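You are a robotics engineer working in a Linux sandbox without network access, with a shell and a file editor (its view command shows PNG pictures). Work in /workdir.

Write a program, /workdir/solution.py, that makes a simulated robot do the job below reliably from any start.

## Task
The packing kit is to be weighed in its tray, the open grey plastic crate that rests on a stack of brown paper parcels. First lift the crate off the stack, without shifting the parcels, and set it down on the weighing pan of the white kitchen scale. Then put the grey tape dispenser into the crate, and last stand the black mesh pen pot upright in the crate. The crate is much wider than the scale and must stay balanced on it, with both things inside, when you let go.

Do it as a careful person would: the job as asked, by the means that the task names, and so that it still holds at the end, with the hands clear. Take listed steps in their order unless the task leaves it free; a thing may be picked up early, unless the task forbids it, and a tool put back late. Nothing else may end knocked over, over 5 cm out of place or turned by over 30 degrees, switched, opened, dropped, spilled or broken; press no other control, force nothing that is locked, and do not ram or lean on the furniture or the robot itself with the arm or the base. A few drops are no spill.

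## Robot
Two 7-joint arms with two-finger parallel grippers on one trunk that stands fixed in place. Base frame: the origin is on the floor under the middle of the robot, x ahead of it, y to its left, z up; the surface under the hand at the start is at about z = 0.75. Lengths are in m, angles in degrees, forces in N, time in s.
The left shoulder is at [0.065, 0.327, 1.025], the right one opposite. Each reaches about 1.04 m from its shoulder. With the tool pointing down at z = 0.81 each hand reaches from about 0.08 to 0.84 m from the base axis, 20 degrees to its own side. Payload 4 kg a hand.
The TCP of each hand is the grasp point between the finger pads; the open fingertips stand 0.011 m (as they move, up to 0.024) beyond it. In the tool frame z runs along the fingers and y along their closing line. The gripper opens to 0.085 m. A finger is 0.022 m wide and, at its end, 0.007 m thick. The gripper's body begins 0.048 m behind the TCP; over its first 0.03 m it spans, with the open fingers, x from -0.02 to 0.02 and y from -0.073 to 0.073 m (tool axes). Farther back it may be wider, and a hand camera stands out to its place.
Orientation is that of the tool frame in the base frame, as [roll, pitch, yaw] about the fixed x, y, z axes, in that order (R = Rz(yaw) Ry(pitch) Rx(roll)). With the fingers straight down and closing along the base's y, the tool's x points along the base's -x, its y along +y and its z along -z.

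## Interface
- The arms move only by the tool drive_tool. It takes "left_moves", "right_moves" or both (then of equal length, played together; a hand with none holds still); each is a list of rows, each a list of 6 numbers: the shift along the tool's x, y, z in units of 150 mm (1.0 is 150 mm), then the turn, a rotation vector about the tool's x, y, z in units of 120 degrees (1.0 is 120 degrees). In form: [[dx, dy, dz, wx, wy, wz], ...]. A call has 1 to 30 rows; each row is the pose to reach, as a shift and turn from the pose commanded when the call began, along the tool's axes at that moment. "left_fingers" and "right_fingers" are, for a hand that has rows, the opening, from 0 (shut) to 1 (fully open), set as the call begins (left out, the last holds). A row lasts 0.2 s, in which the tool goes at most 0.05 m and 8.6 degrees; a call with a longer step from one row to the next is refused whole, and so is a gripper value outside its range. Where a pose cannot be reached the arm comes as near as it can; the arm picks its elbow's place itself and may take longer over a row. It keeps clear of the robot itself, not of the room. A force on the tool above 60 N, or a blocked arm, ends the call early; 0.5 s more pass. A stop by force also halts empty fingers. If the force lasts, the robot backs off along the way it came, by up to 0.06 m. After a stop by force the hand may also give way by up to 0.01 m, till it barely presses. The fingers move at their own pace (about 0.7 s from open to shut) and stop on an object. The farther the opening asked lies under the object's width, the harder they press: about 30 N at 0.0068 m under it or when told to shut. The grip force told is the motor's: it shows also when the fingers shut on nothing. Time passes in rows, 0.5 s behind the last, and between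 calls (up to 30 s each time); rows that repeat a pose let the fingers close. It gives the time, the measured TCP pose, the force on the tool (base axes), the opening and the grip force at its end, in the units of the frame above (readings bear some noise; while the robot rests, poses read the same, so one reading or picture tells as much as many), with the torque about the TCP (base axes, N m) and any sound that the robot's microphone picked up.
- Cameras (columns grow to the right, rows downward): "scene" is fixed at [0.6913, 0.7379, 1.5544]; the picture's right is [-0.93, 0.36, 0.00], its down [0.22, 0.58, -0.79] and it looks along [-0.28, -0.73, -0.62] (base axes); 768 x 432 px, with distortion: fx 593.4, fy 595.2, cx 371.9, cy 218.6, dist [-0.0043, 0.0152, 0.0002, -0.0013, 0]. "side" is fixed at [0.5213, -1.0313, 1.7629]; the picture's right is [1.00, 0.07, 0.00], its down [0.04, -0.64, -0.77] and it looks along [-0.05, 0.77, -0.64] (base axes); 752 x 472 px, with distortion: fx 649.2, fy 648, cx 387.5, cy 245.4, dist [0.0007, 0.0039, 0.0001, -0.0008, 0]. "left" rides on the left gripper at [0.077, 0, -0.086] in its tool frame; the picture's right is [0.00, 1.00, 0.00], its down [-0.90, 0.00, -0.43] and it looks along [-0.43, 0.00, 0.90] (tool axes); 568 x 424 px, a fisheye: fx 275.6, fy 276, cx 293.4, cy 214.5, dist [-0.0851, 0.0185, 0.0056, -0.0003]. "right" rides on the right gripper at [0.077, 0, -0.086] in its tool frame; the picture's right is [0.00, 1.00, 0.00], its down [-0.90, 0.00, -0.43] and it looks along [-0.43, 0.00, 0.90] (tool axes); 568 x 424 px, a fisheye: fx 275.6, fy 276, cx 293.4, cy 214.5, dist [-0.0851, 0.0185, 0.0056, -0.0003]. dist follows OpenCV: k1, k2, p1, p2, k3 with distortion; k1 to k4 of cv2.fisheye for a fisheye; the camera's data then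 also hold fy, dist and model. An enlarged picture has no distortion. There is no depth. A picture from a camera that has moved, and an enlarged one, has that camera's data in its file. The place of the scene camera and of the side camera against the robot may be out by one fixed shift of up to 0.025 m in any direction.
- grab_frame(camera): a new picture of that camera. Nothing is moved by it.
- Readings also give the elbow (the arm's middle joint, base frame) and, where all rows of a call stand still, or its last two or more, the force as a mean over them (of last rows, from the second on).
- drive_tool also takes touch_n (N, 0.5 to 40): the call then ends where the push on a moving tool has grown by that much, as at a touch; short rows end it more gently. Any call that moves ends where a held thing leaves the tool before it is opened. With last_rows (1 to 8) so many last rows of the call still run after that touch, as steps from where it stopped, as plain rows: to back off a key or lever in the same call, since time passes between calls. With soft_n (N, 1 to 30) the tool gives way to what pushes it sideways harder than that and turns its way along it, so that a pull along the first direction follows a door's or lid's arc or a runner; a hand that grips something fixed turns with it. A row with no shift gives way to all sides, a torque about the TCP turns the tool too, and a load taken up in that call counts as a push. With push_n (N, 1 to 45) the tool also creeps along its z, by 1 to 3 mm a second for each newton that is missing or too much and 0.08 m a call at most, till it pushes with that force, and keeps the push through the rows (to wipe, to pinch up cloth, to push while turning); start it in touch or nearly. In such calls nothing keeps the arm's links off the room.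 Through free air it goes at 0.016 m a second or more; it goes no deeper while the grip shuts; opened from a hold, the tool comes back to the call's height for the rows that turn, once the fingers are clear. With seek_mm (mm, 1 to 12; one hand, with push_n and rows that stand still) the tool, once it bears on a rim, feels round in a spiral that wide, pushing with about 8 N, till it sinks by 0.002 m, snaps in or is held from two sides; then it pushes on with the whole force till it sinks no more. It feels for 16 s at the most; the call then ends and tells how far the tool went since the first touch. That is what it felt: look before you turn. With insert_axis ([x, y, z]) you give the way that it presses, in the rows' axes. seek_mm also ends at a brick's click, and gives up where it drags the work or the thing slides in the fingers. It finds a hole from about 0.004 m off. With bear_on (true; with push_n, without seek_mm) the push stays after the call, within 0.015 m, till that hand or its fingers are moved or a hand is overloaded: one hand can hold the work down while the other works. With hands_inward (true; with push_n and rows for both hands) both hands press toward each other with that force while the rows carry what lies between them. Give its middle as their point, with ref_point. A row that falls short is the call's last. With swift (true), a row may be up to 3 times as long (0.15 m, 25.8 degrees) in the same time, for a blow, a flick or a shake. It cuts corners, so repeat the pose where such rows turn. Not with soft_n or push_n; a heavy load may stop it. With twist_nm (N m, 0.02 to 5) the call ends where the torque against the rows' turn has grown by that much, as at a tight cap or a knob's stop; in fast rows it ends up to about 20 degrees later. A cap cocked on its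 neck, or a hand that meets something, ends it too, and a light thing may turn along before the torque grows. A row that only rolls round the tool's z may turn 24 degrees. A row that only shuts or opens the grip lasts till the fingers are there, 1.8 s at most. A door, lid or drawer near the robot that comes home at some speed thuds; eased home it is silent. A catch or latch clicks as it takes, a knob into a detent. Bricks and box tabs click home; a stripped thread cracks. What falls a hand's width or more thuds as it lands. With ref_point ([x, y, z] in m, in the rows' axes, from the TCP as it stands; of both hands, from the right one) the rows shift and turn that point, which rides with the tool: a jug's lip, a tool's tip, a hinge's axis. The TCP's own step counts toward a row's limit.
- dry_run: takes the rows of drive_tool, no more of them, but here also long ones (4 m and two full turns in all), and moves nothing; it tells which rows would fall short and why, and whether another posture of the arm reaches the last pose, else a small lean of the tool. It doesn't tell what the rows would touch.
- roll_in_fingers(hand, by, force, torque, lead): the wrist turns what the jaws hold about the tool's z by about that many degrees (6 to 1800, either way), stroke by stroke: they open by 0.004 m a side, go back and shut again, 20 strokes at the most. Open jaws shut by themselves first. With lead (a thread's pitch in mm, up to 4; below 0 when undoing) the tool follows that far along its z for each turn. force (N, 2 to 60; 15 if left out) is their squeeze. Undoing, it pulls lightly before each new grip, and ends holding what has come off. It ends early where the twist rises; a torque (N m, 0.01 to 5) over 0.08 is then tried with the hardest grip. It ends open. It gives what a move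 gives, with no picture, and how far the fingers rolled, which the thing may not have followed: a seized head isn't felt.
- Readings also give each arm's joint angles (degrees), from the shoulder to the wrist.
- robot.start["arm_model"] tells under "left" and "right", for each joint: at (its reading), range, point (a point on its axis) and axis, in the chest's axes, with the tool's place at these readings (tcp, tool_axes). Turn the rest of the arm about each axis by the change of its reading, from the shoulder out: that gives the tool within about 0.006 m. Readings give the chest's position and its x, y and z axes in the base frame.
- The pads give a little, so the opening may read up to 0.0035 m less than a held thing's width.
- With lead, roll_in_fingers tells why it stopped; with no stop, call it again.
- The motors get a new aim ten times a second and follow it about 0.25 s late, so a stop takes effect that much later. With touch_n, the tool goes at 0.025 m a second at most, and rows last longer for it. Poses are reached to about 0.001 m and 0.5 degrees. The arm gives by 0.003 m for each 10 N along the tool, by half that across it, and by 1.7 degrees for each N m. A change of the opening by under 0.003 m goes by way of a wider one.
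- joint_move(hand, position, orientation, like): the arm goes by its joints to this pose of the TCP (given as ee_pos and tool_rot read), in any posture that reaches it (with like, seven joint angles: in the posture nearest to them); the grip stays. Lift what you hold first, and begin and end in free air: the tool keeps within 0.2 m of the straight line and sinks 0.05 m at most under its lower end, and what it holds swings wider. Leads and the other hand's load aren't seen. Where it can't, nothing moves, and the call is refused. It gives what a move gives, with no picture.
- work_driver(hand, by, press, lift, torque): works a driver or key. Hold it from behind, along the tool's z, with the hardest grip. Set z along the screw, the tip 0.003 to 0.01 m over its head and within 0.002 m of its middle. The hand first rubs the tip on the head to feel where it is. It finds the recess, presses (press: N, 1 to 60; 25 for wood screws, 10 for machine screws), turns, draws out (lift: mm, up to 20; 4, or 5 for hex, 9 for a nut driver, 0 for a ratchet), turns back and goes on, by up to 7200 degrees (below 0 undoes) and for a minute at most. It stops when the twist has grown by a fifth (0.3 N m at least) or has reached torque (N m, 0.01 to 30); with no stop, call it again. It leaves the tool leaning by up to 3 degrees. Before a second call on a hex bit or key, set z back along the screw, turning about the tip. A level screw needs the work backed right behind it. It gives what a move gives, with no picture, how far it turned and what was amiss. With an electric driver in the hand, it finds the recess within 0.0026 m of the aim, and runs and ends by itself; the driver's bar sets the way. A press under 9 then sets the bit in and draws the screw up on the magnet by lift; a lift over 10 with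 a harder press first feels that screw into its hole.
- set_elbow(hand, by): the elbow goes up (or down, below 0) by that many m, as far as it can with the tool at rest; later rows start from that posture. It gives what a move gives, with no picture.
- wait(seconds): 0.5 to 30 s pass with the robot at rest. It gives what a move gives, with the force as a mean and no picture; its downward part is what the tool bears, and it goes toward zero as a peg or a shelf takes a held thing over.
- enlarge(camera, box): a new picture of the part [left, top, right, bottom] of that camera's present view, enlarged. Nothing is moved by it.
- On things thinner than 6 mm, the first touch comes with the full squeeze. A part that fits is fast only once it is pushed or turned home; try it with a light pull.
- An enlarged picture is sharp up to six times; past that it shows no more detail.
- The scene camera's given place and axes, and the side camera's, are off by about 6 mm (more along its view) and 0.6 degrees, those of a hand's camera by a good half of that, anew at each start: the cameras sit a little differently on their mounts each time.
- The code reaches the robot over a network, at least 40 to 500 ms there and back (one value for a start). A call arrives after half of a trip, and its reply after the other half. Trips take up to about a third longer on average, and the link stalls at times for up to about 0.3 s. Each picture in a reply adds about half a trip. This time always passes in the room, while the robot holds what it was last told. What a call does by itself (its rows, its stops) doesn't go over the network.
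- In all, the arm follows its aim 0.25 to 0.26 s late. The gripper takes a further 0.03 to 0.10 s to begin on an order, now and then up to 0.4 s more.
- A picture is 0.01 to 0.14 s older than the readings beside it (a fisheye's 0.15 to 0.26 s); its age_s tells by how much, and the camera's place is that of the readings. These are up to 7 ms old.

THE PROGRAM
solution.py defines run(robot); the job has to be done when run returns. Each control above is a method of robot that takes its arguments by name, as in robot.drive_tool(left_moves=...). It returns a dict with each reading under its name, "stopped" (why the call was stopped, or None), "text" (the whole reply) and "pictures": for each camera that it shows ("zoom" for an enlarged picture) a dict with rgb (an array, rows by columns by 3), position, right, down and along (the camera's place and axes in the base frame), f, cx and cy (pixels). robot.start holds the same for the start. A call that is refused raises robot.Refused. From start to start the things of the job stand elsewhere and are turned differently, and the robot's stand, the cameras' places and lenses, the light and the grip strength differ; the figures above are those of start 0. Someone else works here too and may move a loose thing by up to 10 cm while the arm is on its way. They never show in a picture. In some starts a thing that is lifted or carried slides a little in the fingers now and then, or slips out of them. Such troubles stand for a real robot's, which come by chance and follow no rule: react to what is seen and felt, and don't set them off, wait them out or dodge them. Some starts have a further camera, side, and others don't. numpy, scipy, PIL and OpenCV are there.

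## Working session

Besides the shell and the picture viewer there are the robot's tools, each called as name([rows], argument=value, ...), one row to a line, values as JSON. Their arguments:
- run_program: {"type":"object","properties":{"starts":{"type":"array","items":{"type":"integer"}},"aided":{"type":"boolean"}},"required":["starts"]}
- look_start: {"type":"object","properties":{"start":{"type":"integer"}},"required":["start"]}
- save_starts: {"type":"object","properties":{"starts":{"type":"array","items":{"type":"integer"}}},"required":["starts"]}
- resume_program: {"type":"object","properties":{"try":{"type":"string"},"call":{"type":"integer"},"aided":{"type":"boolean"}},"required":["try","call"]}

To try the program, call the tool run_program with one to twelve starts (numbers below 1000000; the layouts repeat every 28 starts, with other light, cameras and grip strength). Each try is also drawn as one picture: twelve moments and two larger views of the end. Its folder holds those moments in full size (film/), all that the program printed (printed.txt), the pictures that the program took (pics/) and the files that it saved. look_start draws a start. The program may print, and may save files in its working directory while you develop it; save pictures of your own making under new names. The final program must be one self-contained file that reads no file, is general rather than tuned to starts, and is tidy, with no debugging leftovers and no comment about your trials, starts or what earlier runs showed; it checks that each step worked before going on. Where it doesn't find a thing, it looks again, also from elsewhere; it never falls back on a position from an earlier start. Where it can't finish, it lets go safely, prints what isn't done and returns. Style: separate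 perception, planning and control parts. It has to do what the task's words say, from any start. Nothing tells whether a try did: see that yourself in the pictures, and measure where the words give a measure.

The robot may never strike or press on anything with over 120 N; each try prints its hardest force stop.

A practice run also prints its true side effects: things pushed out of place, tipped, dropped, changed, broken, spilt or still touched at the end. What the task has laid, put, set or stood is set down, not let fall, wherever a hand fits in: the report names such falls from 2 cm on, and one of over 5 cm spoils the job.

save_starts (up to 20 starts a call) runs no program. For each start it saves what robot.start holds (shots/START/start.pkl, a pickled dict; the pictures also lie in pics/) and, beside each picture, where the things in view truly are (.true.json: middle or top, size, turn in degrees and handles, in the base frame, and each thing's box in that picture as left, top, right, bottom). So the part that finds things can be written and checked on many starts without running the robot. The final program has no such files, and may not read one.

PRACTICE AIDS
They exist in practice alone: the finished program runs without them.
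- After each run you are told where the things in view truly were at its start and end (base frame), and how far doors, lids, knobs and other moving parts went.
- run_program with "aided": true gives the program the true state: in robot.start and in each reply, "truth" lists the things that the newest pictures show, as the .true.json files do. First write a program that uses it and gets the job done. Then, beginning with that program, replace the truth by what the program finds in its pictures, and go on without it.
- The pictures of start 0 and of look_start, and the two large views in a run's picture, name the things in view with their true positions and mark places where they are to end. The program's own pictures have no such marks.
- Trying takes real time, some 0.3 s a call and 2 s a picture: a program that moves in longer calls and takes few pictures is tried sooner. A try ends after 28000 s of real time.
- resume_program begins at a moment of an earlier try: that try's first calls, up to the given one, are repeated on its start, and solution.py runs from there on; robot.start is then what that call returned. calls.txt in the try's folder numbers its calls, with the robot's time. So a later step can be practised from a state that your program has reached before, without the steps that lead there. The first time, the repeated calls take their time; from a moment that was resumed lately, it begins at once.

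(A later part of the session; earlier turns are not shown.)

```bash
cd /workdir/dev; sed -n 420,900p p2_vision.py
```

```text
        ticks = np.arange(-self.cells - self.margin, self.cells + self.margin + 1) * self.step
        colours, known = self.view.from_above(self.middle[0] + ticks, self.middle[1] + ticks, level * self.RISE)
        return np.where(known[..., None], colours, np.float32(np.nan))

    def _votes(self, level, rows, columns, levels, colour):
        """For each cell, how well the step from it to one further in fits the colour, from -50 to 50."""
        steps = np.roll(self.layer(level + levels), (-rows, -columns), axis=(0, 1)) - self.layer(level)
        if any(colour):
            vote = steps @ np.float32(colour) - np.abs(steps) @ self.shape.foreign
        else:
            vote = np.abs(steps) @ np.float32([1.0, 1.0, 0.0]) - 0.1
        return np.nan_to_num(np.clip(250.0 * vote, -50.0, 50.0)).astype(np.int8)

    def _tally(self, attitude):
        shape, size = self.shape, 2 * self.cells + 1
        if self.narrow:
            voting = shape.searched & shape.visible(self.view, shifted(attitude, self.middle), self.screens)
        else:
            voting = shape.searched & shape.exposed(local(attitude, attitude[:3, 3] + Z))
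        outer, inner = (np.round(place(attitude, (shape.points + way * shape.reach * shape.inward)[voting])
                                 / (self.step, self.step, self.RISE)).astype(int) for way in (-1, 1))
        total = np.full((size, size), -7 * voting.sum(), np.int16)
        for (row, column, level), inward, colour in zip((outer + (self.margin, self.margin, 0)).tolist(),
                                                        (inner - outer).tolist(), shape.colour[voting].tolist()):
            total += self.votes(level, *inward, tuple(colour))[row:row + size, column:column + size]
        return total

    def winners(self, attitudes, count):
        """The likeliest poses. An attitude is a pose above the origin, so it fixes height and orientation."""
        tallies = np.array([self._tally(attitude) for attitude in attitudes])
        best = tallies.max(axis=0)
        peaks = np.argwhere((best >= cv2.dilate(best, np.ones((7, 7), np.uint8))) & (best > 0))
        return [shifted(attitudes[tallies[:, row, column].argmax()],
                        self.middle + self.step * np.array([row - self.cells, column - self.cells, 0.0]))
                for row, column in peaks[np.argsort(-best[tuple(peaks.T)])[:count]]]


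@dataclass
class Matches:
    """Edge pieces of a shape and the places in one picture where they were seen."""
    view: View
    points: np.ndarray
    pixels: np.ndarray
    normals: np.ndarray
    weights: np.ndarray

    def errors(self, frame, camera=None):
        return np.sum((self.view.project(place(frame, self.points), camera) - self.pixels) * self.normals, axis=1)


def match_edges(view, shape, frame, reach, screens):
    """Looks across each visible edge piece, up to reach pixels either way, for its colour step."""
    visible = shape.fitted & shape.visible(view, frame, screens)
    if visible.sum() < 12:
        return None
    edges, inward = (part[visible] for part in shape.silhouette(local(frame, view.eye)))
    points, axes, colour = place(frame, edges), frame[:3, :3].T, shape.colour[visible]
    pixels = view.project(points)
    tangents = unit(view.project(points + 0.001 * shape.along[visible] @ axes) - pixels)
    normals = np.stack([-tangents[:, 1], tangents[:, 0]], axis=1)
    inward = view.project(points + 0.001 * inward @ axes) - pixels
    normals *= np.where(np.sum(normals * inward, axis=1) < 0, -1, 1)[:, None]
    offsets = np.arange(-round(2 * reach) - 4, round(2 * reach) + 5) / 2
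    across = pixels[:, None] + offsets[:, None] * normals[:, None]
    profile = np.mean([view.read(view.sharp, across + aside * tangents[:, None]) for aside in (-1.5, 0, 1.5)], axis=0)
    steps, offsets = profile[:, 6:] - profile[:, :-6], offsets[3:-3]
    strength = np.where(colour.any(axis=1)[:, None], np.sum(steps * colour[:, None], axis=2),
                        np.linalg.norm(steps * (1.0, 1.5, 0.0), axis=2)) - np.abs(steps) @ shape.foreign
    left, middle, right = strength[:, :-2], strength[:, 1:-1], strength[:, 2:]
    offsets = offsets[1:-1]
    merit = np.where((middle >= left) & (middle > right), np.maximum(middle, 0), 0)
    pick = np.arange(len(points)), np.argmax(np.sqrt(merit) * np.exp(-0.5 * (offsets / reach) ** 2), axis=1)
    curvature = np.maximum(2 * middle[pick] - left[pick] - right[pick], 1e-6)
    found = offsets[pick[1]] + np.clip(0.25 * (right[pick] - left[pick]) / curvature, -0.25, 0.25)
    weights = np.clip((merit[pick] - 0.03) / 0.09, 0.0, 1.0)
    return Matches(view, edges, pixels + found[:, None] * normals, normals, weights)


def solve(errors_of, weights, spread, softness):
    """Robust least squares for a change whose parts are expected to lie within the given spread."""
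    free = np.flatnonzero(spread)
    basis = np.diag(spread)[free]
    change = np.zeros(len(free))
    errors = errors_of(change @ basis)
    slopes = np.stack([(errors_of(0.01 * row) - errors) / 0.01 for row in basis], axis=1)
    for scale in (3.0, 2.0, 1.4, 1.0, 1.0):
        trust = weights / (1.0 + ((errors + slopes @ change) / (scale * softness)) ** 2)
        change = np.linalg.solve(slopes.T @ (trust[:, None] * slopes) + np.eye(len(free)), -slopes.T @ (trust * errors))
    return change @ basis


@dataclass
class Sighting:
    kind: str
    frame: np.ndarray
    score: float      # the share of the visible edge pieces that the picture bears out
    seen: float       # the share of all edge pieces that it bears out
    matches: Matches

    @property
    def merit(self):
        return self.score * np.sqrt(self.seen)


def fit(view, kind, frame, screens, freedom=RESTING, slack=0.008):
    """Draws a shape, from a pose that is right to within slack, onto the edges in a picture."""
    shape, freedom = shape_of(kind, frame), np.maximum(ANYHOW if is_lying(frame) else freedom, view.doubt)
    scale = view.picture["f"] / np.linalg.norm(view.eye - frame[:3, 3])
    for share in (1.0, 1.0, 0.6, 0.35, 0.2, 0.0):
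        own_walls = solids_of(kind, frame)[1:] if kind == "crate" else []
        matches = match_edges(view, shape, frame, max(share * slack * scale, 0.002 * scale, 2.0), [*screens, *own_walls])
        if matches is None:
            return Sighting(kind, frame, 0.0, 0.0, None)
        softness = max(0.3 * share * slack * scale, 0.001 * scale, 1.0)
        frame = nudged(frame, solve(lambda change: matches.errors(nudged(frame, change)), matches.weights, freedom, softness))
    borne_out = matches.weights * np.exp(-0.5 * (matches.errors(frame) / (1.3 * softness)) ** 2)
    borne_out *= shape.coat_fits(view, frame, screens)
    return Sighting(kind, frame, borne_out.mean(), borne_out.sum() / shape.fitted.sum(), matches)


def best_of(sightings, expected=False):
    """The best convincing sighting, or None. Less will do for a thing that is where it is expected."""
    def convincing(sighting):
        shape = shape_of(sighting.kind, sighting.frame)
        bar, least = (0.72 * shape.bar, 0.4 * shape.least) if expected else (shape.bar, shape.least)
        return sighting.score >= bar and sighting.seen >= least

    return max(filter(convincing, filter(None, sightings)), key=lambda sighting: sighting.merit, default=None)


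def support_height(things, point):
    """The height of the topmost surface at a point: the table, the parcels, the scale or the crate's floor."""
    heights = [TABLE_Z]
    for kind, size, top in (("stack", STACK_SIZE, STACK_SIZE[2]), ("scale", SCALE_SIZE, SCALE_SIZE[2]),
                            ("crate", CRATE_SIZE, CRATE_FLOOR)):
        if kind in things:
            frame = things[kind]
            if np.all(np.abs(local(frame, (point[0], point[1], frame[2, 3]))[:2]) < size[:2] / 2):
                heights.append(frame[2, 3] + top)
    return max(heights)


def usual_heights(kind):
    return {TABLE_Z + STACK_SIZE[2], TABLE_Z + SCALE_SIZE[2]} if kind == "crate" else {TABLE_Z}


def levelled(kind, frame):
    """A roughly seen pose, set level at the nearest height at which such a thing stands."""
    return level_pose(*frame[:2, 3], min(usual_heights(kind), key=lambda z: abs(z - frame[2, 3])), yaw_of(frame))


def supports_near(things, about, radius):
    ticks = np.linspace(-radius, radius, 9)
    return {support_height(things, about[:2, 3] + (x, y)) for x in ticks for y in ticks}


def level_attitudes(kind, posture, others, about, radius):
    """Groups of attitudes in which a thing can rest, in a posture, on the surfaces near a pose."""
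    shape = shape_of(kind, posture)
    heights = supports_near(others, about, radius) if kind in LOOSE else usual_heights(kind)
    yaws = yaw_of(about) + np.arange(-shape.span / 2, shape.span / 2 + 1, shape.yaw_step)
    for z in heights:
        for group in np.array_split(yaws, 3 if shape.span == 360 else 1):
            yield [level_pose(0.0, 0.0, z, yaw) @ posture for yaw in group]


def tilted_attitudes(about):
    """Groups of attitudes in which the crate can lean on something, or hang, after it has slipped."""
    for z in np.arange(TABLE_Z + 0.015, TABLE_Z + STACK_SIZE[2] + 0.04, 0.015):
        yield [level_pose(0.0, 0.0, z, yaw_of(about) + yaw) @ turn(X, roll) @ turn(Y, pitch)
               for yaw in (-6, 0, 6) for roll in range(-24, 31, 6) for pitch in (-7, 0, 7)]


def stood_on(support, by_mesh, view, screens):
    """A sighting of the pot by its mesh as it is, if it lies; else set level and made exact by its edges."""
    if is_lying(by_mesh.frame):
        return by_mesh
    by_edges = fit(view, "pot", level_pose(*middles_of("pot", by_mesh.frame)[:2], support), screens)
    if best_of([by_edges], expected=True) and displacement("pot", by_mesh.frame, by_edges.frame) < 0.015:
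        return replace(by_edges, score=max(by_edges.score, by_mesh.score), seen=by_mesh.seen)
    return by_edges


def mesh_sightings(view, others, about, radius):
    """Fits of the pot to the largest patches of mesh within a radius of a pose."""
    ticks, screens = np.arange(-radius, radius, 0.008), obstacles(others)
    for support in supports_near(others, about, radius):
        grid = np.dstack(np.broadcast_arrays(about[0, 3] + ticks[:, None], about[1, 3] + ticks, support + POT_RADIUS))
        density = cv2.GaussianBlur(view.mesh_at(grid, screens), (0, 0), 3.0)
        peaks = (density >= cv2.dilate(density, np.ones((7, 7), np.uint8))) & (density > 0.1)
        for middle in grid[peaks][np.argsort(-density[peaks])[:5]]:
            if abs(support - support_height(others, middle)) < 0.02:
                yield stood_on(support, MeshModel([view], middle, screens).sightings(support, 4)[0], view, screens)


def sightings_near(view, kind, things, about, radius, fallen=False):
    """Fits of a thing within a radius of a pose; if it may have fallen, in other postures as well."""
    others = {name: frame for name, frame in things.items() if name != kind}
    screens = obstacles(others)
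    if fallen and kind == "pot":
        yield from mesh_sightings(view, others, about, radius)
    for posture in postures(kind)[:None if fallen and kind != "pot" else 1]:
        ballot = Ballot(view, shape_of(kind, posture), about[:3, 3], radius, screens)
        for group in level_attitudes(kind, posture, others, about, radius):
            starts = (start for start in ballot.winners(group, 40) if kind not in LOOSE or rests(kind, start, others))
            for start in islice(starts, 4):
                yield fit(view, kind, start, screens)
    if fallen and kind == "crate":
        for group in tilted_attitudes(about):
            for start in ballot.winners(group, 2):
                yield fit(view, kind, fit(view, kind, start, screens, ANYHOW).frame, screens, ANYHOW)


def rests(kind, frame, others):
    """Whether a thing at this pose would rest on the surface under it."""
    outline = place(frame, OUTLINES[kind][:, :3])
    return abs(outline[:, 2].min() - support_height(others, outline.mean(axis=0))) < 0.005


def recognise(view, kind, things, about, radius, fallen=False):
    return best_of(sightings_near(view, kind, things, about, radius, fallen))


def track(view, kind, things, held=False):
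    """The sighting of a thing at about its known pose, or None."""
    frame, screens = things[kind], obstacles(things, without=(kind,))
    attitudes = [turn(Z, yaw) @ shifted(frame, -frame[:3, 3] * (1, 1, 0)) for yaw in (0, -4, 4)]
    starts = [frame, *Ballot(view, shape_of(kind, frame), frame[:3, 3], 0.02, screens).winners(attitudes, 2)]
    sightings = [fit(view, kind, start, screens, ANYHOW if held else RESTING) for start in starts]
    if kind == "crate" and not held:
        leaning = fit(view, kind, fit(view, kind, frame, screens, ANYHOW).frame, screens, ANYHOW)
        if tilt_of(leaning.frame) > LEVEL_WITHIN and leaning.merit > 1.2 * max(each.merit for each in sightings):
            sightings.append(leaning)
    return best_of(sightings, expected=True)


def is_still_there(view, kind, things):
    """Whether a close view, in which fingers hide part of a thing, bears out its known pose."""
    frame, screens = things[kind], obstacles(things, without=(kind,))
    if shape_of(kind, frame) is MeshModel:
        return MeshModel([view], middles_of(kind, frame), screens).judge(frame).score >= 0.72 * MeshModel.bar
    sighting = fit(view, kind, frame, screens)
    return sighting.score >= 0.6 * shape_of(kind, frame).bar and displacement(kind, frame, sighting.frame) <= 0.01


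def right_way_round(views, things):
    """The crate's pose or its twin turned by half, whichever the views bear out: its holes lie off its middle."""
    screens = obstacles(things, without=("crate",))
    twins = things["crate"], things["crate"] @ pose(2 * HOLES_OFFSET * X) @ turn(Z, 180)
    return max(twins, key=lambda frame: sum(fit(view, "crate", frame, screens, slack=0.002).seen for view in views))


class Eyes:
    """The two hand cameras, with the errors of their mounts and their latest views."""

    def __init__(self, robot, body, scene):
        self.robot, self.body, self.scene = robot, body, scene
        self.mounts, self.doubt = {hand: np.eye(4) for hand in HANDS}, MOUNT_ERROR
        self.views = deque(maxlen=24)
        for hand in HANDS:
            self._keep(hand, robot.start["pictures"][hand])

    def _keep(self, hand, picture):
        view = View(hand, picture, self.body.tool(hand), self.body.opening(hand))
        view.frame, view.doubt = view.stated @ self.mounts[hand], self.doubt
        self.views.append(view)
        return view

    def look(self, hand):
        view = self._keep(hand, self.robot.grab_frame(camera=hand)["pictures"][hand])
        if "pot" in self.scene.lost or self.scene.is_lying("pot"):
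            view.closeups = [Closeup(view, self.robot.enlarge(camera=hand, box=box)["pictures"]["zoom"])
                             for box in Closeup.BOXES]
        return view

    def calibrate(self, things):
        """Finds the mounts' errors from the views so far, and returns the things' corrected poses.

        The things must have stood still, level and at known heights, while the hands turned.
        """
        for _ in range(3):
            sightings = filter(None, (track(view, kind, things) for view in self.views for kind in things))
            sightings = [sighting for sighting in sightings if distance(sighting.frame, things[sighting.kind]) < 0.02]
            if not sightings:
                raise Setback("the cameras' views don't agree")
            self.mounts, things = self._adjusted(things, sightings)
            for view in self.views:
                view.frame = view.stated @ self.mounts[view.hand]
        self.doubt = np.zeros(6)
        for view in self.views:
            view.doubt = self.doubt
        return things

    def _adjusted(self, things, sightings):
        """The mounts and the poses that agree best with the edges of all these sightings."""
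        def unpack(change):
            parts = change.reshape(-1, 6)
            return ({hand: self.mounts[hand] @ nudged(np.eye(4), part) for hand, part in zip(HANDS, parts)},
                    {kind: nudged(things[kind], part) for kind, part in zip(things, parts[len(HANDS):])})

        def errors_of(change):
            mounts, frames = unpack(change)
            return np.concatenate([matches.errors(frames[kind], matches.view.stated @ mounts[matches.view.hand])
                                   for kind, matches in edges])

        edges = [(sighting.kind, sighting.matches) for sighting in sightings]
        spread = np.concatenate([MOUNT_ERROR] * len(HANDS) + [RESTING] * len(things))
        return unpack(solve(errors_of, np.concatenate([matches.weights for _, matches in edges]), spread, 1.5))


class Scene:
    """What is known of the things' places."""

    # Anywhere this far out something tall may stand, for all that is known before the survey.
    UNSURVEYED = block(pose((1.1, 0.0, TABLE_Z)), (1.0, 4.0, 0.45))

    def __init__(self):
        self.things = {}        # the pose of each thing whose place is known
        self.lost = {}          # where each of the others was last
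        self.dropped = set()    # things that fell and haven't been set down since
        self.hint = None        # a doubtful sighting from the latest search
        self.surveyed = False
        self.clutter = CLUTTER  # where unknown things may be in the way of a carried one

    def solids(self, without=()):
        """What a hand has to keep clear of."""
        solids = obstacles(self.things, without)
        if "crate" in self.lost:
            solids += solids_of("crate", self.lost["crate"])
        return solids if self.surveyed or "fan" in self.things else [*solids, self.UNSURVEYED]

    def is_lying(self, kind):
        return kind in self.things and is_lying(self.things[kind])

    def lose(self, kind):
        if kind in self.things:
            self.lost[kind] = self.things.pop(kind)

    def spot(self, kind, views):
        """Searches some views for a thing and tells whether it is in one."""
        sightings, last = [], self.lost.get(kind)
        for view in views:
            if kind == "stack":
                about, radius = self.things["crate"], 0.04
            else:
                ahead = view.eye + 0.15 * view.frame[:3, 2]
                about, radius = level_pose(*ahead, 0.0 if last is None else yaw_of(last)), 0.5
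            sightings += sightings_near(view, kind, self.things, about, radius, kind in LOOSE and last is not None)
            if kind == "crate" and last is not None:
                sightings += sightings_near(view, kind, self.things, last, CRATE_FALLS_WITHIN, fallen=True)
        sighting, self.hint = best_of(sightings), best_of(sightings, expected=True)
        if sighting is not None:
            self.things[kind] = sighting.frame
            self.lost.pop(kind, None)
        return sighting is not None

    def size_up_pot(self, views):
        """Fits the lying pot to several views at once, and tells whether they leave no doubt where its mouth is."""
        middle, others = middles_of("pot", self.things["pot"]), dict(self.things)
        del others["pot"]
        support, screens = support_height(others, middle), obstacles(others)
        best, *rivals = MeshModel(views, middle, screens).sightings(support, 8)
        if best.score < 0.85 * MeshModel.bar:
            self.lose("pot")
            raise Setback("the views of the lying pot don't agree")
        self.things["pot"] = stood_on(support, best, views[-1], screens).frame
        return all(rival.score < best.score - 0.04 or rival.frame[:3, 2] @ best.frame[:3, 2] > 0.7 for rival in rivals)

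    def shows(self, view, kind):
        """Whether a view should show nearly all of a thing, and from near enough."""
        points = place(self.things[kind], shape_of(kind, self.things[kind]).points)
        return (view.sees(points, obstacles(self.things, without=(kind,))).mean() > 0.9
                and distance(view.frame, self.things[kind]) < 0.55)

    def confirm(self, view, kind):
        """Brings a thing's pose up to date from a view. It is a setback if the thing has gone elsewhere."""
        before, sighting = self.things[kind], None
        if shape_of(kind, before) is not MeshModel:
            sighting = track(view, kind, self.things)
            nearby = recognise(view, kind, self.things, before, 0.13, fallen=is_lying(before))
            if nearby is not None and (sighting is None or nearby.merit > 1.1 * sighting.merit):
                sighting = nearby
        elif is_still_there(view, kind, self.things):
            return
        if sighting is None:
            self.lose(kind)
            raise Setback(f"the {kind} isn't seen where it was")
        moved = displacement(kind, before, sighting.frame) > (0.006 if kind == "scale" else 0.02)
        if moved or kind != "scale":
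            self.things[kind] = sighting.frame
        if moved:
            raise Setback(f"the {kind} has moved")

    def glance(self, view, kinds):
        """Confirms those of the things that a view shows well."""
        for kind in kinds:
            if kind in self.things and not self.is_lying(kind) and self.shows(view, kind):
                self.confirm(view, kind)


class BareTable:
    """How much plain table there is round each point, as far as the views show it."""

    CELL = 0.005

    def __init__(self, views, things, kind, anchor):
        """The place of the thing that is to be moved counts, and plain surface that joins the anchor."""
        self.xs, self.ys = np.arange(0.1, 1.1, self.CELL), np.arange(-0.9, 0.9, self.CELL)
        self.grid = np.dstack(np.broadcast_arrays(self.xs[:, None], self.ys[None, :], TABLE_Z))
        bare, by_anchor = (solids_of(name, things[name])[0].gap(self.grid) < gap
                           for name, gap in ((kind, 0.02), (anchor, 0.035)))
        for view in views:
            plain = self._plain(view, obstacles(things))
            labels = cv2.connectedComponents(plain.astype(np.uint8), connectivity=4)[1]
            bare |= np.isin(labels, labels[plain & by_anchor])
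        # The thing and the fan's foot each hide a strip round them, which does to pass over but not to stand on.
        passable = np.any([bare, *(solids_of(name, things[name])[0].gap(self.grid) < 0.055
                                   for name in (kind, "fan") if name in things)], axis=0)
        self.room, self.passage = (cv2.distanceTransform(cells.astype(np.uint8), cv2.DIST_L2, 5) * self.CELL
                                   for cells in (bare, passable))

    def _plain(self, view, screens):
        """The cells in which a view shows no edge, but for specks. Dark ground is allowed more grain."""
        colours = cv2.GaussianBlur(view.from_above(self.xs, self.ys, TABLE_Z)[0], (0, 0), 0.8)
        steps = cv2.morphologyEx(colours, cv2.MORPH_GRADIENT, np.ones((3, 3), np.uint8)) @ np.float32([1.0, 2.0, 2.0])
        edges = steps > 0.08 + 6.0 / np.exp(colours[..., 0])
        _, labels, sizes, _ = cv2.connectedComponentsWithStats(edges.astype(np.uint8))
        edges &= sizes[labels, cv2.CC_STAT_AREA] > 20
        plain = ~edges & view.sees(self.grid, screens) & (np.linalg.norm(self.grid - view.eye, axis=2) < 0.7)
        return cv2.morphologyEx(plain.astype(np.uint8), cv2.MORPH_OPEN, np.ones((5, 5), np.uint8)) > 0

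    def points(self, room):
        """A sparse grid of the points with that much room."""
        return self.grid[::3, ::3][self.room[::3, ::3] >= room]

    def _cells(self, points):
        cells = np.round((points[..., :2] - (self.xs[0], self.ys[0])) / self.CELL).astype(int)
        return tuple(np.moveaxis(np.clip(cells, 0, np.array(self.room.shape) - 1), -1, 0))

    def room_at(self, points):
        return self.room[self._cells(points)]

    def gap(self, points):
        """How far points stay from whatever may stand where the table isn't seen to be bare."""
        return np.maximum(CLUTTER.gap(points), self.passage[self._cells(points)] + 4 * self.CELL)
```

```bash
cd /workdir/dev; cat p3_planning.py
```

```text
# ======================================================================================
# Planning: goals, grasps, spots, lookouts and routes
# ======================================================================================

DOWN = turn(Y, 180)                                         # the tool pointing down, closing along y
BACK_OFF = pose((0.0, 0.0, -0.075))                         # from a grasp to where the hand waits and looks
WALL_BACK_OFF = pose((0.0, 0.0, -0.05))                     # the same for the crate's walls

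# Steps from row to row (m).
FREE, LADEN, CAREFUL, GUARDED, CREEPING = 0.035, 0.025, 0.012, 0.005, 0.002
AMPLE_GAP = 0.025


def clearance(frames, balls, solids):
    """For each frame, the least gap between the balls that ride on it and the solids."""
    points = place(frames, balls[:, :3])
    return np.min([(solid.gap(points) - balls[:, 3]).min(axis=-1) for solid in solids], axis=0)


def keeps_off(leg, end, balls, solids):
    """Whether the hand and its load each stay clear of every solid on a leg, or as clear as at that leg's end."""
    parts = [part for part in (balls[balls[:, 3] > 0.0], balls[balls[:, 3] == 0.0]) if len(part)]
    return all(clearance(leg, part, [solid]).min() >= min(clearance(end, part, [solid]), 0.008) - 0.002
               for part in parts for solid in [*solids, TABLE])


def crowding(gaps, least, ample):
    """A cost that is nothing for an ample gap and endless for one below the least."""
    return np.where(gaps < least, np.inf, 4.0 * (np.maximum(ample - gaps, 0.0) / (ample - least)) ** 2)


def button_gap(scale, crates):
    """How far the scale's button stays outside the crate's underside."""
    inner = np.einsum("...i,...ij->...j", place(scale, BUTTON_MIDDLE) - crates[..., :3, 3], crates[..., :3, :2])
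    return (np.abs(inner) - CRATE_SIZE[:2] / 2).max(axis=-1) - BUTTON_RADIUS


def crate_is_on_pan(things):
    if "crate" not in things or "scale" not in things:
        return False
    crate, scale = things["crate"], things["scale"]
    offset = np.abs(local(scale, crate[:3, 3]) - PAN_MIDDLE)
    return bool(tilt_of(crate) < LEVEL_WITHIN and offset[2] < 0.008 and np.all(offset[:2] < PAN_SIZE / 2 - 0.005)
                and button_gap(scale, crate) > -BUTTON_RADIUS)


def is_in_crate(things, kind):
    outline = local(things["crate"], place(things[kind], OUTLINES[kind][:, :3]))
    return np.all(np.abs(outline[:, :2]) < CRATE_SIZE[:2] / 2) and abs(outline[:, 2].min() - CRATE_FLOOR) < 0.012


def plan_berth(things):
    """The crate's pose nearest the pan's middle that leaves the button and the parcels untouched."""
    scale = things["scale"]
    ticks = np.arange(-0.06, 0.061, 0.002)
    offsets = np.array([(x, y, 0.0) for x in ticks for y in ticks if np.hypot(x, y) < 0.065])
    yaws = np.arange(-25.0, 25.1)
    square_on = 180.0 * round(yaw_of(things["crate"]) / 180.0)
    berths = arrayed([turn(Z, square_on + yaw) for yaw in yaws], place(scale, PAN_MIDDLE + offsets))
    costs = (np.linalg.norm(offsets, axis=1) + 0.00005 * np.abs(yaws)[:, None]).ravel()
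    order = np.argsort(costs)
    order = order[button_gap(scale, berths[order]) >= 0.006]
    fixtures = obstacles(things, without=("crate", "scale", *LOOSE))
    for batch in np.array_split(order, len(order) // 500 + 1):
        free = batch[clearance(berths[batch], OUTLINES["crate"], fixtures) >= 0.009]
        if len(free):
            return berths[free[0]]
    raise Setback("there is no room for the crate on the scale")


def place_on_parcels(things):
    """The crate's pose in the middle of the stack's top and square with it."""
    stack = things["stack"]
    half_turns = round(wrap(yaw_of(things["crate"]) - yaw_of(stack)) / 180.0)
    return stack @ pose(STACK_SIZE * Z) @ turn(Z, 180.0 * half_turns)


def rim_grasp(azimuth, radius, height, lean):
    """The tool pinching a rim, leaning along it; at a steep lean, only with the ends of its fingers."""
    crossing = pose((-0.009 * np.sin(np.radians(lean)), radius, height))
    return turn(Z, azimuth) @ crossing @ turn(Y, -lean) @ DOWN @ pose((0.004 if abs(lean) <= 45 else -0.011) * Z)


def girth_grasps():
    """The tool with the lying pot's whole width between its fingers, and the palm clear of it."""
    grasps = np.array([pose(height * Z) @ turn(Z, azimuth) @ turn(Y, 90 + lean) @ pose(-0.005 * Z)
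                       for azimuth in range(-36, 37, 12) for height in (0.015, 0.03, 0.05, 0.07, 0.085)
                       for lean in range(-45, 61, 15)])
    return grasps[clearance(grasps, hand_balls(FULL_OPENING), solids_of("pot", np.eye(4))) > 0.002]


def both_ways(grasps):
    return np.array([grasp @ turn(Z, roll) for grasp in grasps for roll in (0, 180)])


@dataclass
class Hold:
    """A way of holding a thing."""
    kind: str
    grasps: np.ndarray      # tool poses in the thing's frame
    opening: float          # of the fingers on the way in
    widths: tuple           # the openings that show a proper hold
    touch: float            # N that tell a hand that the thing meets its support
    leeway: float           # how much higher than planned that may happen
    back_off: np.ndarray    # from the grasp to where the hand waits and looks


BY_THE_WALLS = Hold("crate", both_ways([rim_grasp(azimuth, (CRATE_SIZE[1] - CRATE_WALL) / 2, CRATE_SIZE[2], lean)
                                        for azimuth in (0, 180) for lean in range(-30, 31, 10)]),
                    opening=0.034, widths=(0.005, 0.022), touch=4.0, leeway=0.008, back_off=WALL_BACK_OFF)
BY_THE_BODY = Hold("dispenser", both_ways([pose(0.031 * Z) @ DOWN]),
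                   opening=FULL_OPENING, widths=(0.045, 0.078), touch=4.0, leeway=0.025, back_off=BACK_OFF)
FROM_ITS_SIDE = replace(BY_THE_BODY, grasps=both_ways([pose((0.012, -0.009 * side, 0.036)) @ turn(X, 90 * side) @ DOWN
                                                       for side in (-1, 1)]))
# If the dispenser slides down between the fingers, they may catch its roll; it then hangs this much lower.
BY_THE_ROLL, ROLL_SLIDE = replace(BY_THE_BODY, widths=(0.012, 0.026)), 0.044
BY_THE_RIM = Hold("pot", both_ways([rim_grasp(azimuth, POT_RADIUS - 0.002, POT_HEIGHT, lean)
                                    for lean in range(-60, 61, 15)
                                    for azimuth in range(0, 360, 30 if abs(lean) < 45 else 15)]),
                  opening=0.040, widths=(0.002, 0.020), touch=2.5, leeway=0.025, back_off=BACK_OFF)
BY_THE_GIRTH = Hold("pot", both_ways(girth_grasps()),
                    opening=FULL_OPENING, widths=(0.068, 0.083), touch=2.5, leeway=0.025, back_off=BACK_OFF)


class Arm:
    """What one arm can reach, and the ways that its hand can take."""

    def __init__(self, hand, start):
        model = start["arm_model"][hand]
        joints = np.array(model["point"])
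        self.hand, self.side = hand, 1 if hand == "left" else -1
        self.shoulder = joints[1] + start["chest position"]
        self.wrist_back = np.linalg.norm(model["tcp"] - joints[5])
        self.upper_arm, self.forearm = np.linalg.norm(joints[[3, 5]] - joints[[1, 3]], axis=1)
        self.span = self.upper_arm + self.forearm - 0.02
        self.rest = level_pose(0.36, self.side * 0.60, 1.13, self.side * 45) @ DOWN

    def _wrists(self, tools):
        return tools[..., :3, 3] - self.wrist_back * tools[..., :3, 2] - self.shoulder

    def _angles(self, tools):
        """The tool's lean (a rotation vector), its heading, and the wrist's twist that this takes."""
        pointing, wrists = tools[..., :3, 2], self._wrists(tools)
        lean = unit(np.cross(-Z, pointing)) * np.degrees(np.arccos(np.clip(-pointing[..., 2:], -1.0, 1.0)))
        forward = Rotation.from_rotvec(-lean, degrees=True).apply(-tools[..., :3, 0])
        azimuth = np.degrees(np.arctan2(wrists[..., 1], wrists[..., 0]))
        twist = (self.side * (np.degrees(np.arctan2(forward[..., 1], forward[..., 0])) - azimuth) + 60.0) % 360.0 - 60.0
        return lean, azimuth + self.side * twist, twist

    def heading(self, tools):
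        return self._angles(tools)[1]

    def usual_joints(self, tool):
        """Joint angles from which the arm is free to move on: with the elbow up and a little outward."""
        _, heading, twist = self._angles(tool)
        return np.array([twist - self.side * heading - 30.0, 20.0, -30.0, 80.0, 10.0, 90.0,
                         np.clip(175.0 - twist, -150.0, 150.0)])

    def _bend(self, tools):
        """The angle between the tool and the forearm, with the elbow at its highest."""
        wrists = self._wrists(tools)
        reach, outward = np.linalg.norm(wrists, axis=-1, keepdims=True), unit(wrists)
        along = np.clip((self.forearm ** 2 + reach ** 2 - self.upper_arm ** 2) / (2 * self.forearm * reach), -1.0, 1.0)
        forearms = along * outward - np.sqrt(1.0 - along ** 2) * unit(Z - outward[..., 2:] * outward)
        return np.degrees(np.arccos(np.clip(np.sum(forearms * tools[..., :3, 2], axis=-1), -1.0, 1.0)))

    def strain(self, tools):
        """A cost that grows toward the arm's limits and is endless beyond them."""
        lean, _, twist = self._angles(tools)
        lean, reach = np.linalg.norm(lean, axis=-1), np.linalg.norm(self._wrists(tools), axis=-1)
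        return (crowding(self.span - reach, 0.0, 0.06) + crowding(reach, 0.26, 0.34) + (lean / 35.0) ** 2
                + crowding(np.minimum(twist + 45.0, 290.0 - twist), 0.0, 60.0) + np.where(lean > 65.0, np.inf, 0.0)
                + crowding(110.0 - self._bend(tools), 0.0, 12.0))

    def line(self, start, goal, step):
        """The poses, row by row, from one tool pose to another, turning the way that the wrist can."""
        leans, headings, _ = self._angles(np.array([start, goal]))
        turning = np.linalg.norm(leans[1] - leans[0]) + abs(headings[1] - headings[0])
        count = int(np.ceil(max(distance(start, goal) / step, turning / min(7.0, 250.0 * step + 1.0), 1.0)))
        shares = np.arange(1, count + 1)[:, None] / count
        path = np.tile(np.eye(4), (count, 1, 1))
        path[:, :3, 3] = start[:3, 3] + shares * (goal[:3, 3] - start[:3, 3])
        swing = Rotation.from_rotvec(leans[0] + shares * (leans[1] - leans[0]), degrees=True)
        spin = Rotation.from_rotvec((headings[0] + shares * (headings[1] - headings[0])) * Z, degrees=True)
        path[:, :3, :3] = (swing * spin).as_matrix() @ DOWN[:3, :3]
        return path

    def _raised(self, tool, height, back):
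        """The tool at a height at least, drawn toward the shoulder as far as asked or needed."""
        tool = shifted(tool, max(height - tool[2, 3], 0.0) * Z)
        wrist = self._wrists(tool)
        room = np.sqrt(max((self.span - 0.002) ** 2 - wrist[2] ** 2, 0.0))
        return shifted(tool, -max(np.linalg.norm(wrist[:2]) - room, back) * unit(wrist * (1, 1, 0)))

    def route(self, start, goal, balls, solids, step, clutter=CLUTTER, snug=AMPLE_GAP, bows=(0.0,)):
        """The lowest and straightest free way up, across and down for the balls that ride on the tool, or None.

        The way across may curve aside by one of the bows. It keeps an ample gap; next to a start that is
        closer to something, down to a snug one.
        """
        def is_free(tools):
            wanted = 0.7 * first_gap + 0.3 * np.linalg.norm(tools[:, :2, 3] - start[:2, 3], axis=1)
            return (clearance(tools, balls, [TABLE, clutter]).min() >= AMPLE_GAP
                    and np.all(clearance(tools, balls, solids) >= np.clip(wanted, snug, AMPLE_GAP)))

        @lru_cache(None)
        def turning_point(end, height, back):
            foot = (start, goal)[end]
            tool = self._raised(foot, height, back)
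            free = is_free(tool[None]) and keeps_off(self.line(foot, tool, CAREFUL), foot, balls, solids)
            return tool if free else None

        first_gap = clearance(start, balls, solids)
        heights, backs = np.arange(min(start[2, 3], goal[2, 3]), 1.3, 0.015), (0.0, 0.06, 0.15)
        ways = sorted(product(heights, bows, backs, backs), key=lambda way: np.abs(way) @ (1.0, 0.5, 0.5, 0.5))
        for height, bow, *back in ways:
            over_start, over_goal = (turning_point(end, height, back[end]) for end in (0, 1))
            if over_start is None or over_goal is None:
                continue
            across = self.line(over_start, over_goal, step)
            aside = bow * unit(np.cross(Z, (over_goal - over_start)[:3, 3]))
            across[:, :3, 3] += np.outer(np.sin(np.linspace(0.0, np.pi, len(across) + 1)[1:]), aside)
            if not is_free(across) or np.isinf(self.strain(across)).any():
                continue
            up, down = self.line(start, over_start, 0.6 * step), self.line(over_goal, goal, CAREFUL)
            return np.concatenate([up, [over_start], across, [over_goal], down])
        return None

    def lookouts(self, tool, target, solids, screens, eyes_used):
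        """Tool poses from which the camera sees round a point, the best first and none like an earlier one."""
        sideways = unit(np.cross(target - self.shoulder, Z))
        sights = [far * unit((aside, 0.0, 1.0)) for far in (0.30, 0.36, 0.42) for aside in (-0.22, -0.7)]
        tools = np.array([pose(target) @ turn(sideways, lean) @ turn(Z, heading) @ DOWN @ pose(-CAMERA_PLACE - sight)
                          for lean, heading, sight in product((0, 15, 30), range(0, 360, 30), sights)])
        tools = tools[np.isfinite(self.strain(tools))]
        eyes = place(tools, CAMERA_PLACE[None])[:, 0]
        points = patch_around(target)
        hidden = [np.any([screen.hides(points, eye) for screen in [*screens, TABLE]], axis=0).mean() for eye in eyes]
        gaps = clearance(tools, hand_balls(FULL_OPENING), [*solids, CLUTTER])
        # With the upper arm upright, the first and the third joint wind up against each other.
        off_upright = np.linalg.norm(self._wrists(tools) - self.upper_arm * Z, axis=1) - self.forearm
        costs = (self.strain(tools) + crowding(gaps, 0.03, 0.06) + crowding(off_upright, 0.0, 0.06)
                 + 6.0 * np.array(hidden) + np.linalg.norm(tools[:, :3, 3] - tool[:3, 3], axis=1) / 0.3
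                 + np.abs(self.heading(tools) - self.heading(tool)) / 150.0 + 6.0 * (1.0 - unit(eyes - target)[:, 2]))
        for eye in eyes_used:
            costs += 6.0 * np.exp(-(np.linalg.norm(eyes - eye, axis=1) / 0.08) ** 2)
        return tools[ranked(costs)]

    def grasp_costs(self, tools, opening, solids):
        """What speaks against having the hand at each of these poses, and backing off from it."""
        costs = np.maximum(self.strain(tools), self.strain(shifted(tools, 0.15 * Z)).clip(max=6.0))
        costs[np.isinf(self.strain(tools @ BACK_OFF))] = np.inf
        usable, balls = np.isfinite(costs), hand_balls(opening)
        if usable.any():
            gaps = np.min([clearance(tools[usable] @ part_way(np.eye(4), BACK_OFF, share), balls, solids)
                           for share in np.linspace(0.0, 1.0, 4)], axis=0)
            costs[usable] += crowding(gaps, 0.005, 0.03)
            costs[usable] += crowding(clearance(tools[usable], balls, [TABLE]), 0.003, 0.004)
        return costs


def ranked(costs):
    """The indices of the finite costs, the least first."""
    order = np.argsort(costs)
    return order[np.isfinite(costs[order])]


def arrayed(attitudes, points):
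    """Every attitude at every point."""
    frames = np.repeat(np.asarray(attitudes), len(points), axis=0)
    frames[:, :3, 3] += np.tile(points, (len(attitudes), 1))
    return frames


def wall_grasps(arm, crate, berth):
    """The grasps on the crate's wall at this arm's side that serve for the whole way, the best first."""
    grasps = BY_THE_WALLS.grasps
    grasps = grasps[arm.side * ((crate @ grasps)[:, 1, 3] - crate[1, 3]) > 0]
    stations = (crate @ grasps @ WALL_BACK_OFF, lifted(berth) @ grasps)
    costs = sum(arm.strain(tools) + np.abs(arm.heading(tools)) / 20.0 for tools in stations)
    return grasps[ranked(costs)]


def part_way(start, goal, share):
    turning = Rotation.from_matrix(goal[:3, :3] @ start[:3, :3].T).as_rotvec()
    return nudged(start, share * np.concatenate([goal[:3, 3] - start[:3, 3], turning]))


def thing_line(start, goal, step):
    """A carried thing's poses, row by row, from one pose to another."""
    count = int((distance(start, goal) + 0.0035 * angle_between(start, goal)) / step) + 1
    return np.array([part_way(start, goal, row / count) for row in range(1, count + 1)])


def lifted(crate):
    """The crate level, clear of the parcels and no lower than any part of its underside is now."""
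    highest = crate[2, 3] + np.abs(crate[2, :2]) @ CRATE_SIZE[:2] / 2
    return level_pose(*crate[:2, 3], max(highest, TABLE_Z + STACK_SIZE[2] + 0.03), yaw_of(crate))


def footprint(berth):
    """The room that the crate takes up in its berth, down to the table."""
    return block(berth, CRATE_SIZE + 0.1 * Z, -0.05 * Z)


def pick_options(arms, things, hold):
    """Each (cost, arm, grasp) by which a loose thing can be taken where it is, the best first."""
    solids, options = obstacles(things, without=(hold.kind,)), []
    for arm in arms:
        costs = arm.grasp_costs(things[hold.kind] @ hold.grasps, hold.opening, solids)
        options += [(costs[index], arm, hold.grasps[index]) for index in ranked(costs)]
    return sorted(options, key=lambda option: option[0])


def is_in_the_way(arms, things, kind, berth):
    """Whether a loose thing lies in the crate's berth, or so near that it couldn't be taken from there."""
    def trouble(crate):
        return min((cost for hold, _ in ways_to_move(things, kind)
                    for cost, _, _ in pick_options(arms, {**things, "crate": crate}, hold)), default=np.inf)

    if is_in_crate(things, kind):
        return False
    return (clearance(things[kind], OUTLINES[kind], [footprint(berth)]) < 0.02
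            or trouble(berth) > max(trouble(things["crate"]) + 1.0, 5.0))


def ways_to_move(things, kind):
    """Each hold for a loose thing, with the posture in which to set it down. What lies is stood up if it can be."""
    upright, nearest = np.eye(4), max(postures(kind), key=lambda posture: posture[2, :3] @ things[kind][2, :3])
    if is_upright(nearest):
        return [(BY_THE_RIM if kind == "pot" else BY_THE_BODY, upright)]
    if kind == "pot":
        return [(BY_THE_RIM, upright), (BY_THE_GIRTH, upright), (BY_THE_GIRTH, nearest), (BY_THE_RIM, nearest)]
    # With a finger under its base, the dispenser is set on that base's edge, from which it settles upright.
    return [(FROM_ITS_SIDE, rolled(40.0 * nearest[2, 1])), (FROM_ITS_SIDE, nearest)]


def setting_attitudes(kind, posture):
    return [turn(Z, yaw) @ posture for yaw in range(0, 360, 15 if kind == "dispenser" else 30)]


def best_spots(frames, costs):
    order = ranked(costs)[:900]
    return frames[order], costs[order]


def spots_in_crate(things, kind):
    """Places on the crate's floor with their costs: best over the pan, each thing toward its own end.

    A thing that has fallen in there isn't put back where it landed.
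    """
    crate = things["crate"]
    wanted = place(things["scale"], PAN_MIDDLE) + {"dispenser": -0.04, "pot": 0.06}[kind] * Y
    floor = list(product(np.arange(-0.105, 0.11, 0.015), np.arange(-0.135, 0.14, 0.015), [CRATE_FLOOR]))
    frames = arrayed(setting_attitudes(kind, np.eye(4)), place(crate, floor))
    around = solids_of("crate", crate)[1:] + obstacles(things, without=(kind, "crate", "scale"))
    off, moved = (np.linalg.norm((middles_of(kind, frames) - point)[:, :2], axis=1)
                  for point in (wanted, middles_of(kind, things[kind])))
    return best_spots(frames, off / 0.03 + 5.0 * (moved < 0.055)
                      + crowding(clearance(frames, OUTLINES[kind], around), 0.012, 0.03))


def spots_on_table(things, kind, posture, berth, bare, within):
    """Places on the bare table near a thing and out of the crate's way, with their costs."""
    here, points = middles_of(kind, things[kind]), bare.points(0.05)
    frames = arrayed(setting_attitudes(kind, posture), points[np.linalg.norm((points - here)[:, :2], axis=1) < within])
    room = bare.room_at(place(frames, OUTLINES[kind][:, :3])).min(axis=1)
    frames, room = frames[room > 0.012], room[room > 0.012]
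    gaps = clearance(frames, OUTLINES[kind], [*obstacles(things, without=(kind,)), footprint(berth)])
    return frames, crowding(room, 0.012, 0.03) + crowding(gaps, 0.035, 0.06)


def spots_on_parcels(things, kind, posture):
    """Places round the middle of the stack's top, with their costs, which are endless while something is there."""
    top = list(product((-0.04, 0.0, 0.04), (-0.09, -0.03, 0.03), [STACK_SIZE[2]]))
    frames = arrayed(setting_attitudes(kind, posture), place(things["stack"], top))
    return frames, crowding(clearance(frames, OUTLINES[kind], obstacles(things, without=(kind, "stack"))), 0.02, 0.03)


def spots_aside(arms, things, kind, posture, berth, bare, within):
    """Places where a thing can wait for its turn or for a new grasp, with their costs."""
    def trouble(hold, lean):
        leans = np.degrees(np.arccos(np.clip(-(posture @ hold.grasps)[:, 2, 2], -1.0, 1.0)))
        return np.min([arm.grasp_costs(frames @ grasp, hold.opening, around)
                       for arm in arms for grasp in hold.grasps[np.abs(leans - lean) < 1.0]], axis=0)

    frames, costs = map(np.concatenate, zip(spots_on_table(things, kind, posture, berth, bare, within),
                                            spots_on_parcels(things, kind, posture)))
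    costs += np.linalg.norm(middles_of(kind, frames) - middles_of(kind, things[kind]), axis=1) / 0.1
    if kind == "pot" and is_lying(posture):
        # Best where its rim can be pinched next; else where it can be turned round from above.
        around = [*obstacles(things, without=(kind,)), footprint(berth)]
        costs += np.minimum(trouble(BY_THE_RIM, 45.0), 15.0 + trouble(BY_THE_GIRTH, 0.0))
    return best_spots(frames, costs)


@dataclass
class Transfer:
    """A way for one hand to move a loose thing."""
    arm: Arm
    hold: Hold
    grasp: np.ndarray    # the tool in the thing's frame
    spot: np.ndarray     # where the thing is to rest
    cost: float


def laden_way(arm, hold, grasp, start, spot, solids, clutter):
    """The tool's way with a loose thing to just over a spot, or over the rim if that is in the crate; or None."""
    balls = np.vstack([hand_balls(hold.opening), np.pad(local(grasp, OUTLINES[hold.kind][:, :3]), ((0, 0), (0, 1)))])
    into_crate = 0.01 < place(spot, OUTLINES[hold.kind][:, :3])[:, 2].min() - TABLE_Z < 0.06
    height, bows = (0.125, (0.0,)) if into_crate else (0.03, (0.0, -0.035, 0.035))
    # Where there is no way straight up, the hand first backs out as it came in.
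    for backed_out in (start, start @ hold.back_off):
        first = arm.line(start, backed_out, CAREFUL)
        if keeps_off(first, start, balls, solids):
            way = arm.route(backed_out, shifted(spot, height * Z) @ grasp, balls, solids, LADEN, clutter, 0.006, bows)
            if way is not None:
                return np.concatenate([first, way])
    return None


def plan_transfers(arms, tools, scene, hold, spots, tried, kept_free=()):
    """Ways to take a loose thing to one of the spots: the best first, low ones and untried ones by choice."""
    (frames, spot_costs), frame = spots, scene.things[hold.kind]
    solids, plans = scene.solids(without=(hold.kind,)), []
    for pick_cost, arm, grasp in pick_options(arms, scene.things, hold)[:30] if len(frames) else []:
        taking, setting = arm.heading(frame @ grasp), arm.heading(frames @ grasp)
        costs = (pick_cost + spot_costs + arm.grasp_costs(frames @ grasp, hold.opening, [*solids, *kept_free])
                 + np.abs(setting - taking) / 120.0 + abs(taking - arm.heading(tools[arm.hand])) / 240.0
                 + 2.0 * sum(angle_between(frame @ grasp, tool) < 25.0 for tool in tried))
        # Of each turning, only the best spot counts.
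        order = ranked(costs)
        order = order[np.sort(np.unique(np.round(setting[order]), return_index=True)[1])]
        plans += [Transfer(arm, hold, grasp, frames[index], costs[index]) for index in order[:6]]
    plans = sorted(plans, key=lambda plan: plan.cost)[:14]
    for plan in plans:
        way = laden_way(plan.arm, hold, plan.grasp, frame @ plan.grasp, plan.spot, solids, scene.clutter)
        plan.cost += np.inf if way is None else (way @ np.linalg.inv(plan.grasp))[:, 2, 3].max() / 0.03
    return [plans[index] for index in ranked(np.array([plan.cost for plan in plans]))]


def patch_around(point):
    """Points on a level square round one that is to be looked at."""
    ticks = np.linspace(-0.08, 0.08, 5)
    return point + np.array([(x, y, 0.0) for x in ticks for y in ticks])


def times_visited(point, visited):
    return sum(np.linalg.norm(point[:2] - earlier[:2]) < 0.05 for earlier in visited)


def next_place_to_search(views, solids, near, visited=()):
    """The place on the table that the views have shown least, the nearer to a point the better."""
    def promise(point):
        patch = patch_around(point)
        unseen = np.all([solid.gap(patch) > 0.03 for solid in [*solids, TABLE]], axis=0).astype(float)
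        for view in views:
            unseen[view.sees(patch, solids) & (np.linalg.norm(patch - view.eye, axis=1) < 0.5)] *= 0.2
        return unseen.mean() * 0.3 ** times_visited(point, visited) / (0.3 + np.linalg.norm(point[:2] - near[:2]))

    return max((np.array([x, y, TABLE_Z + 0.05]) for x in (0.35, 0.55, 0.75) for y in np.arange(-0.6, 0.61, 0.15)),
               key=promise)
```

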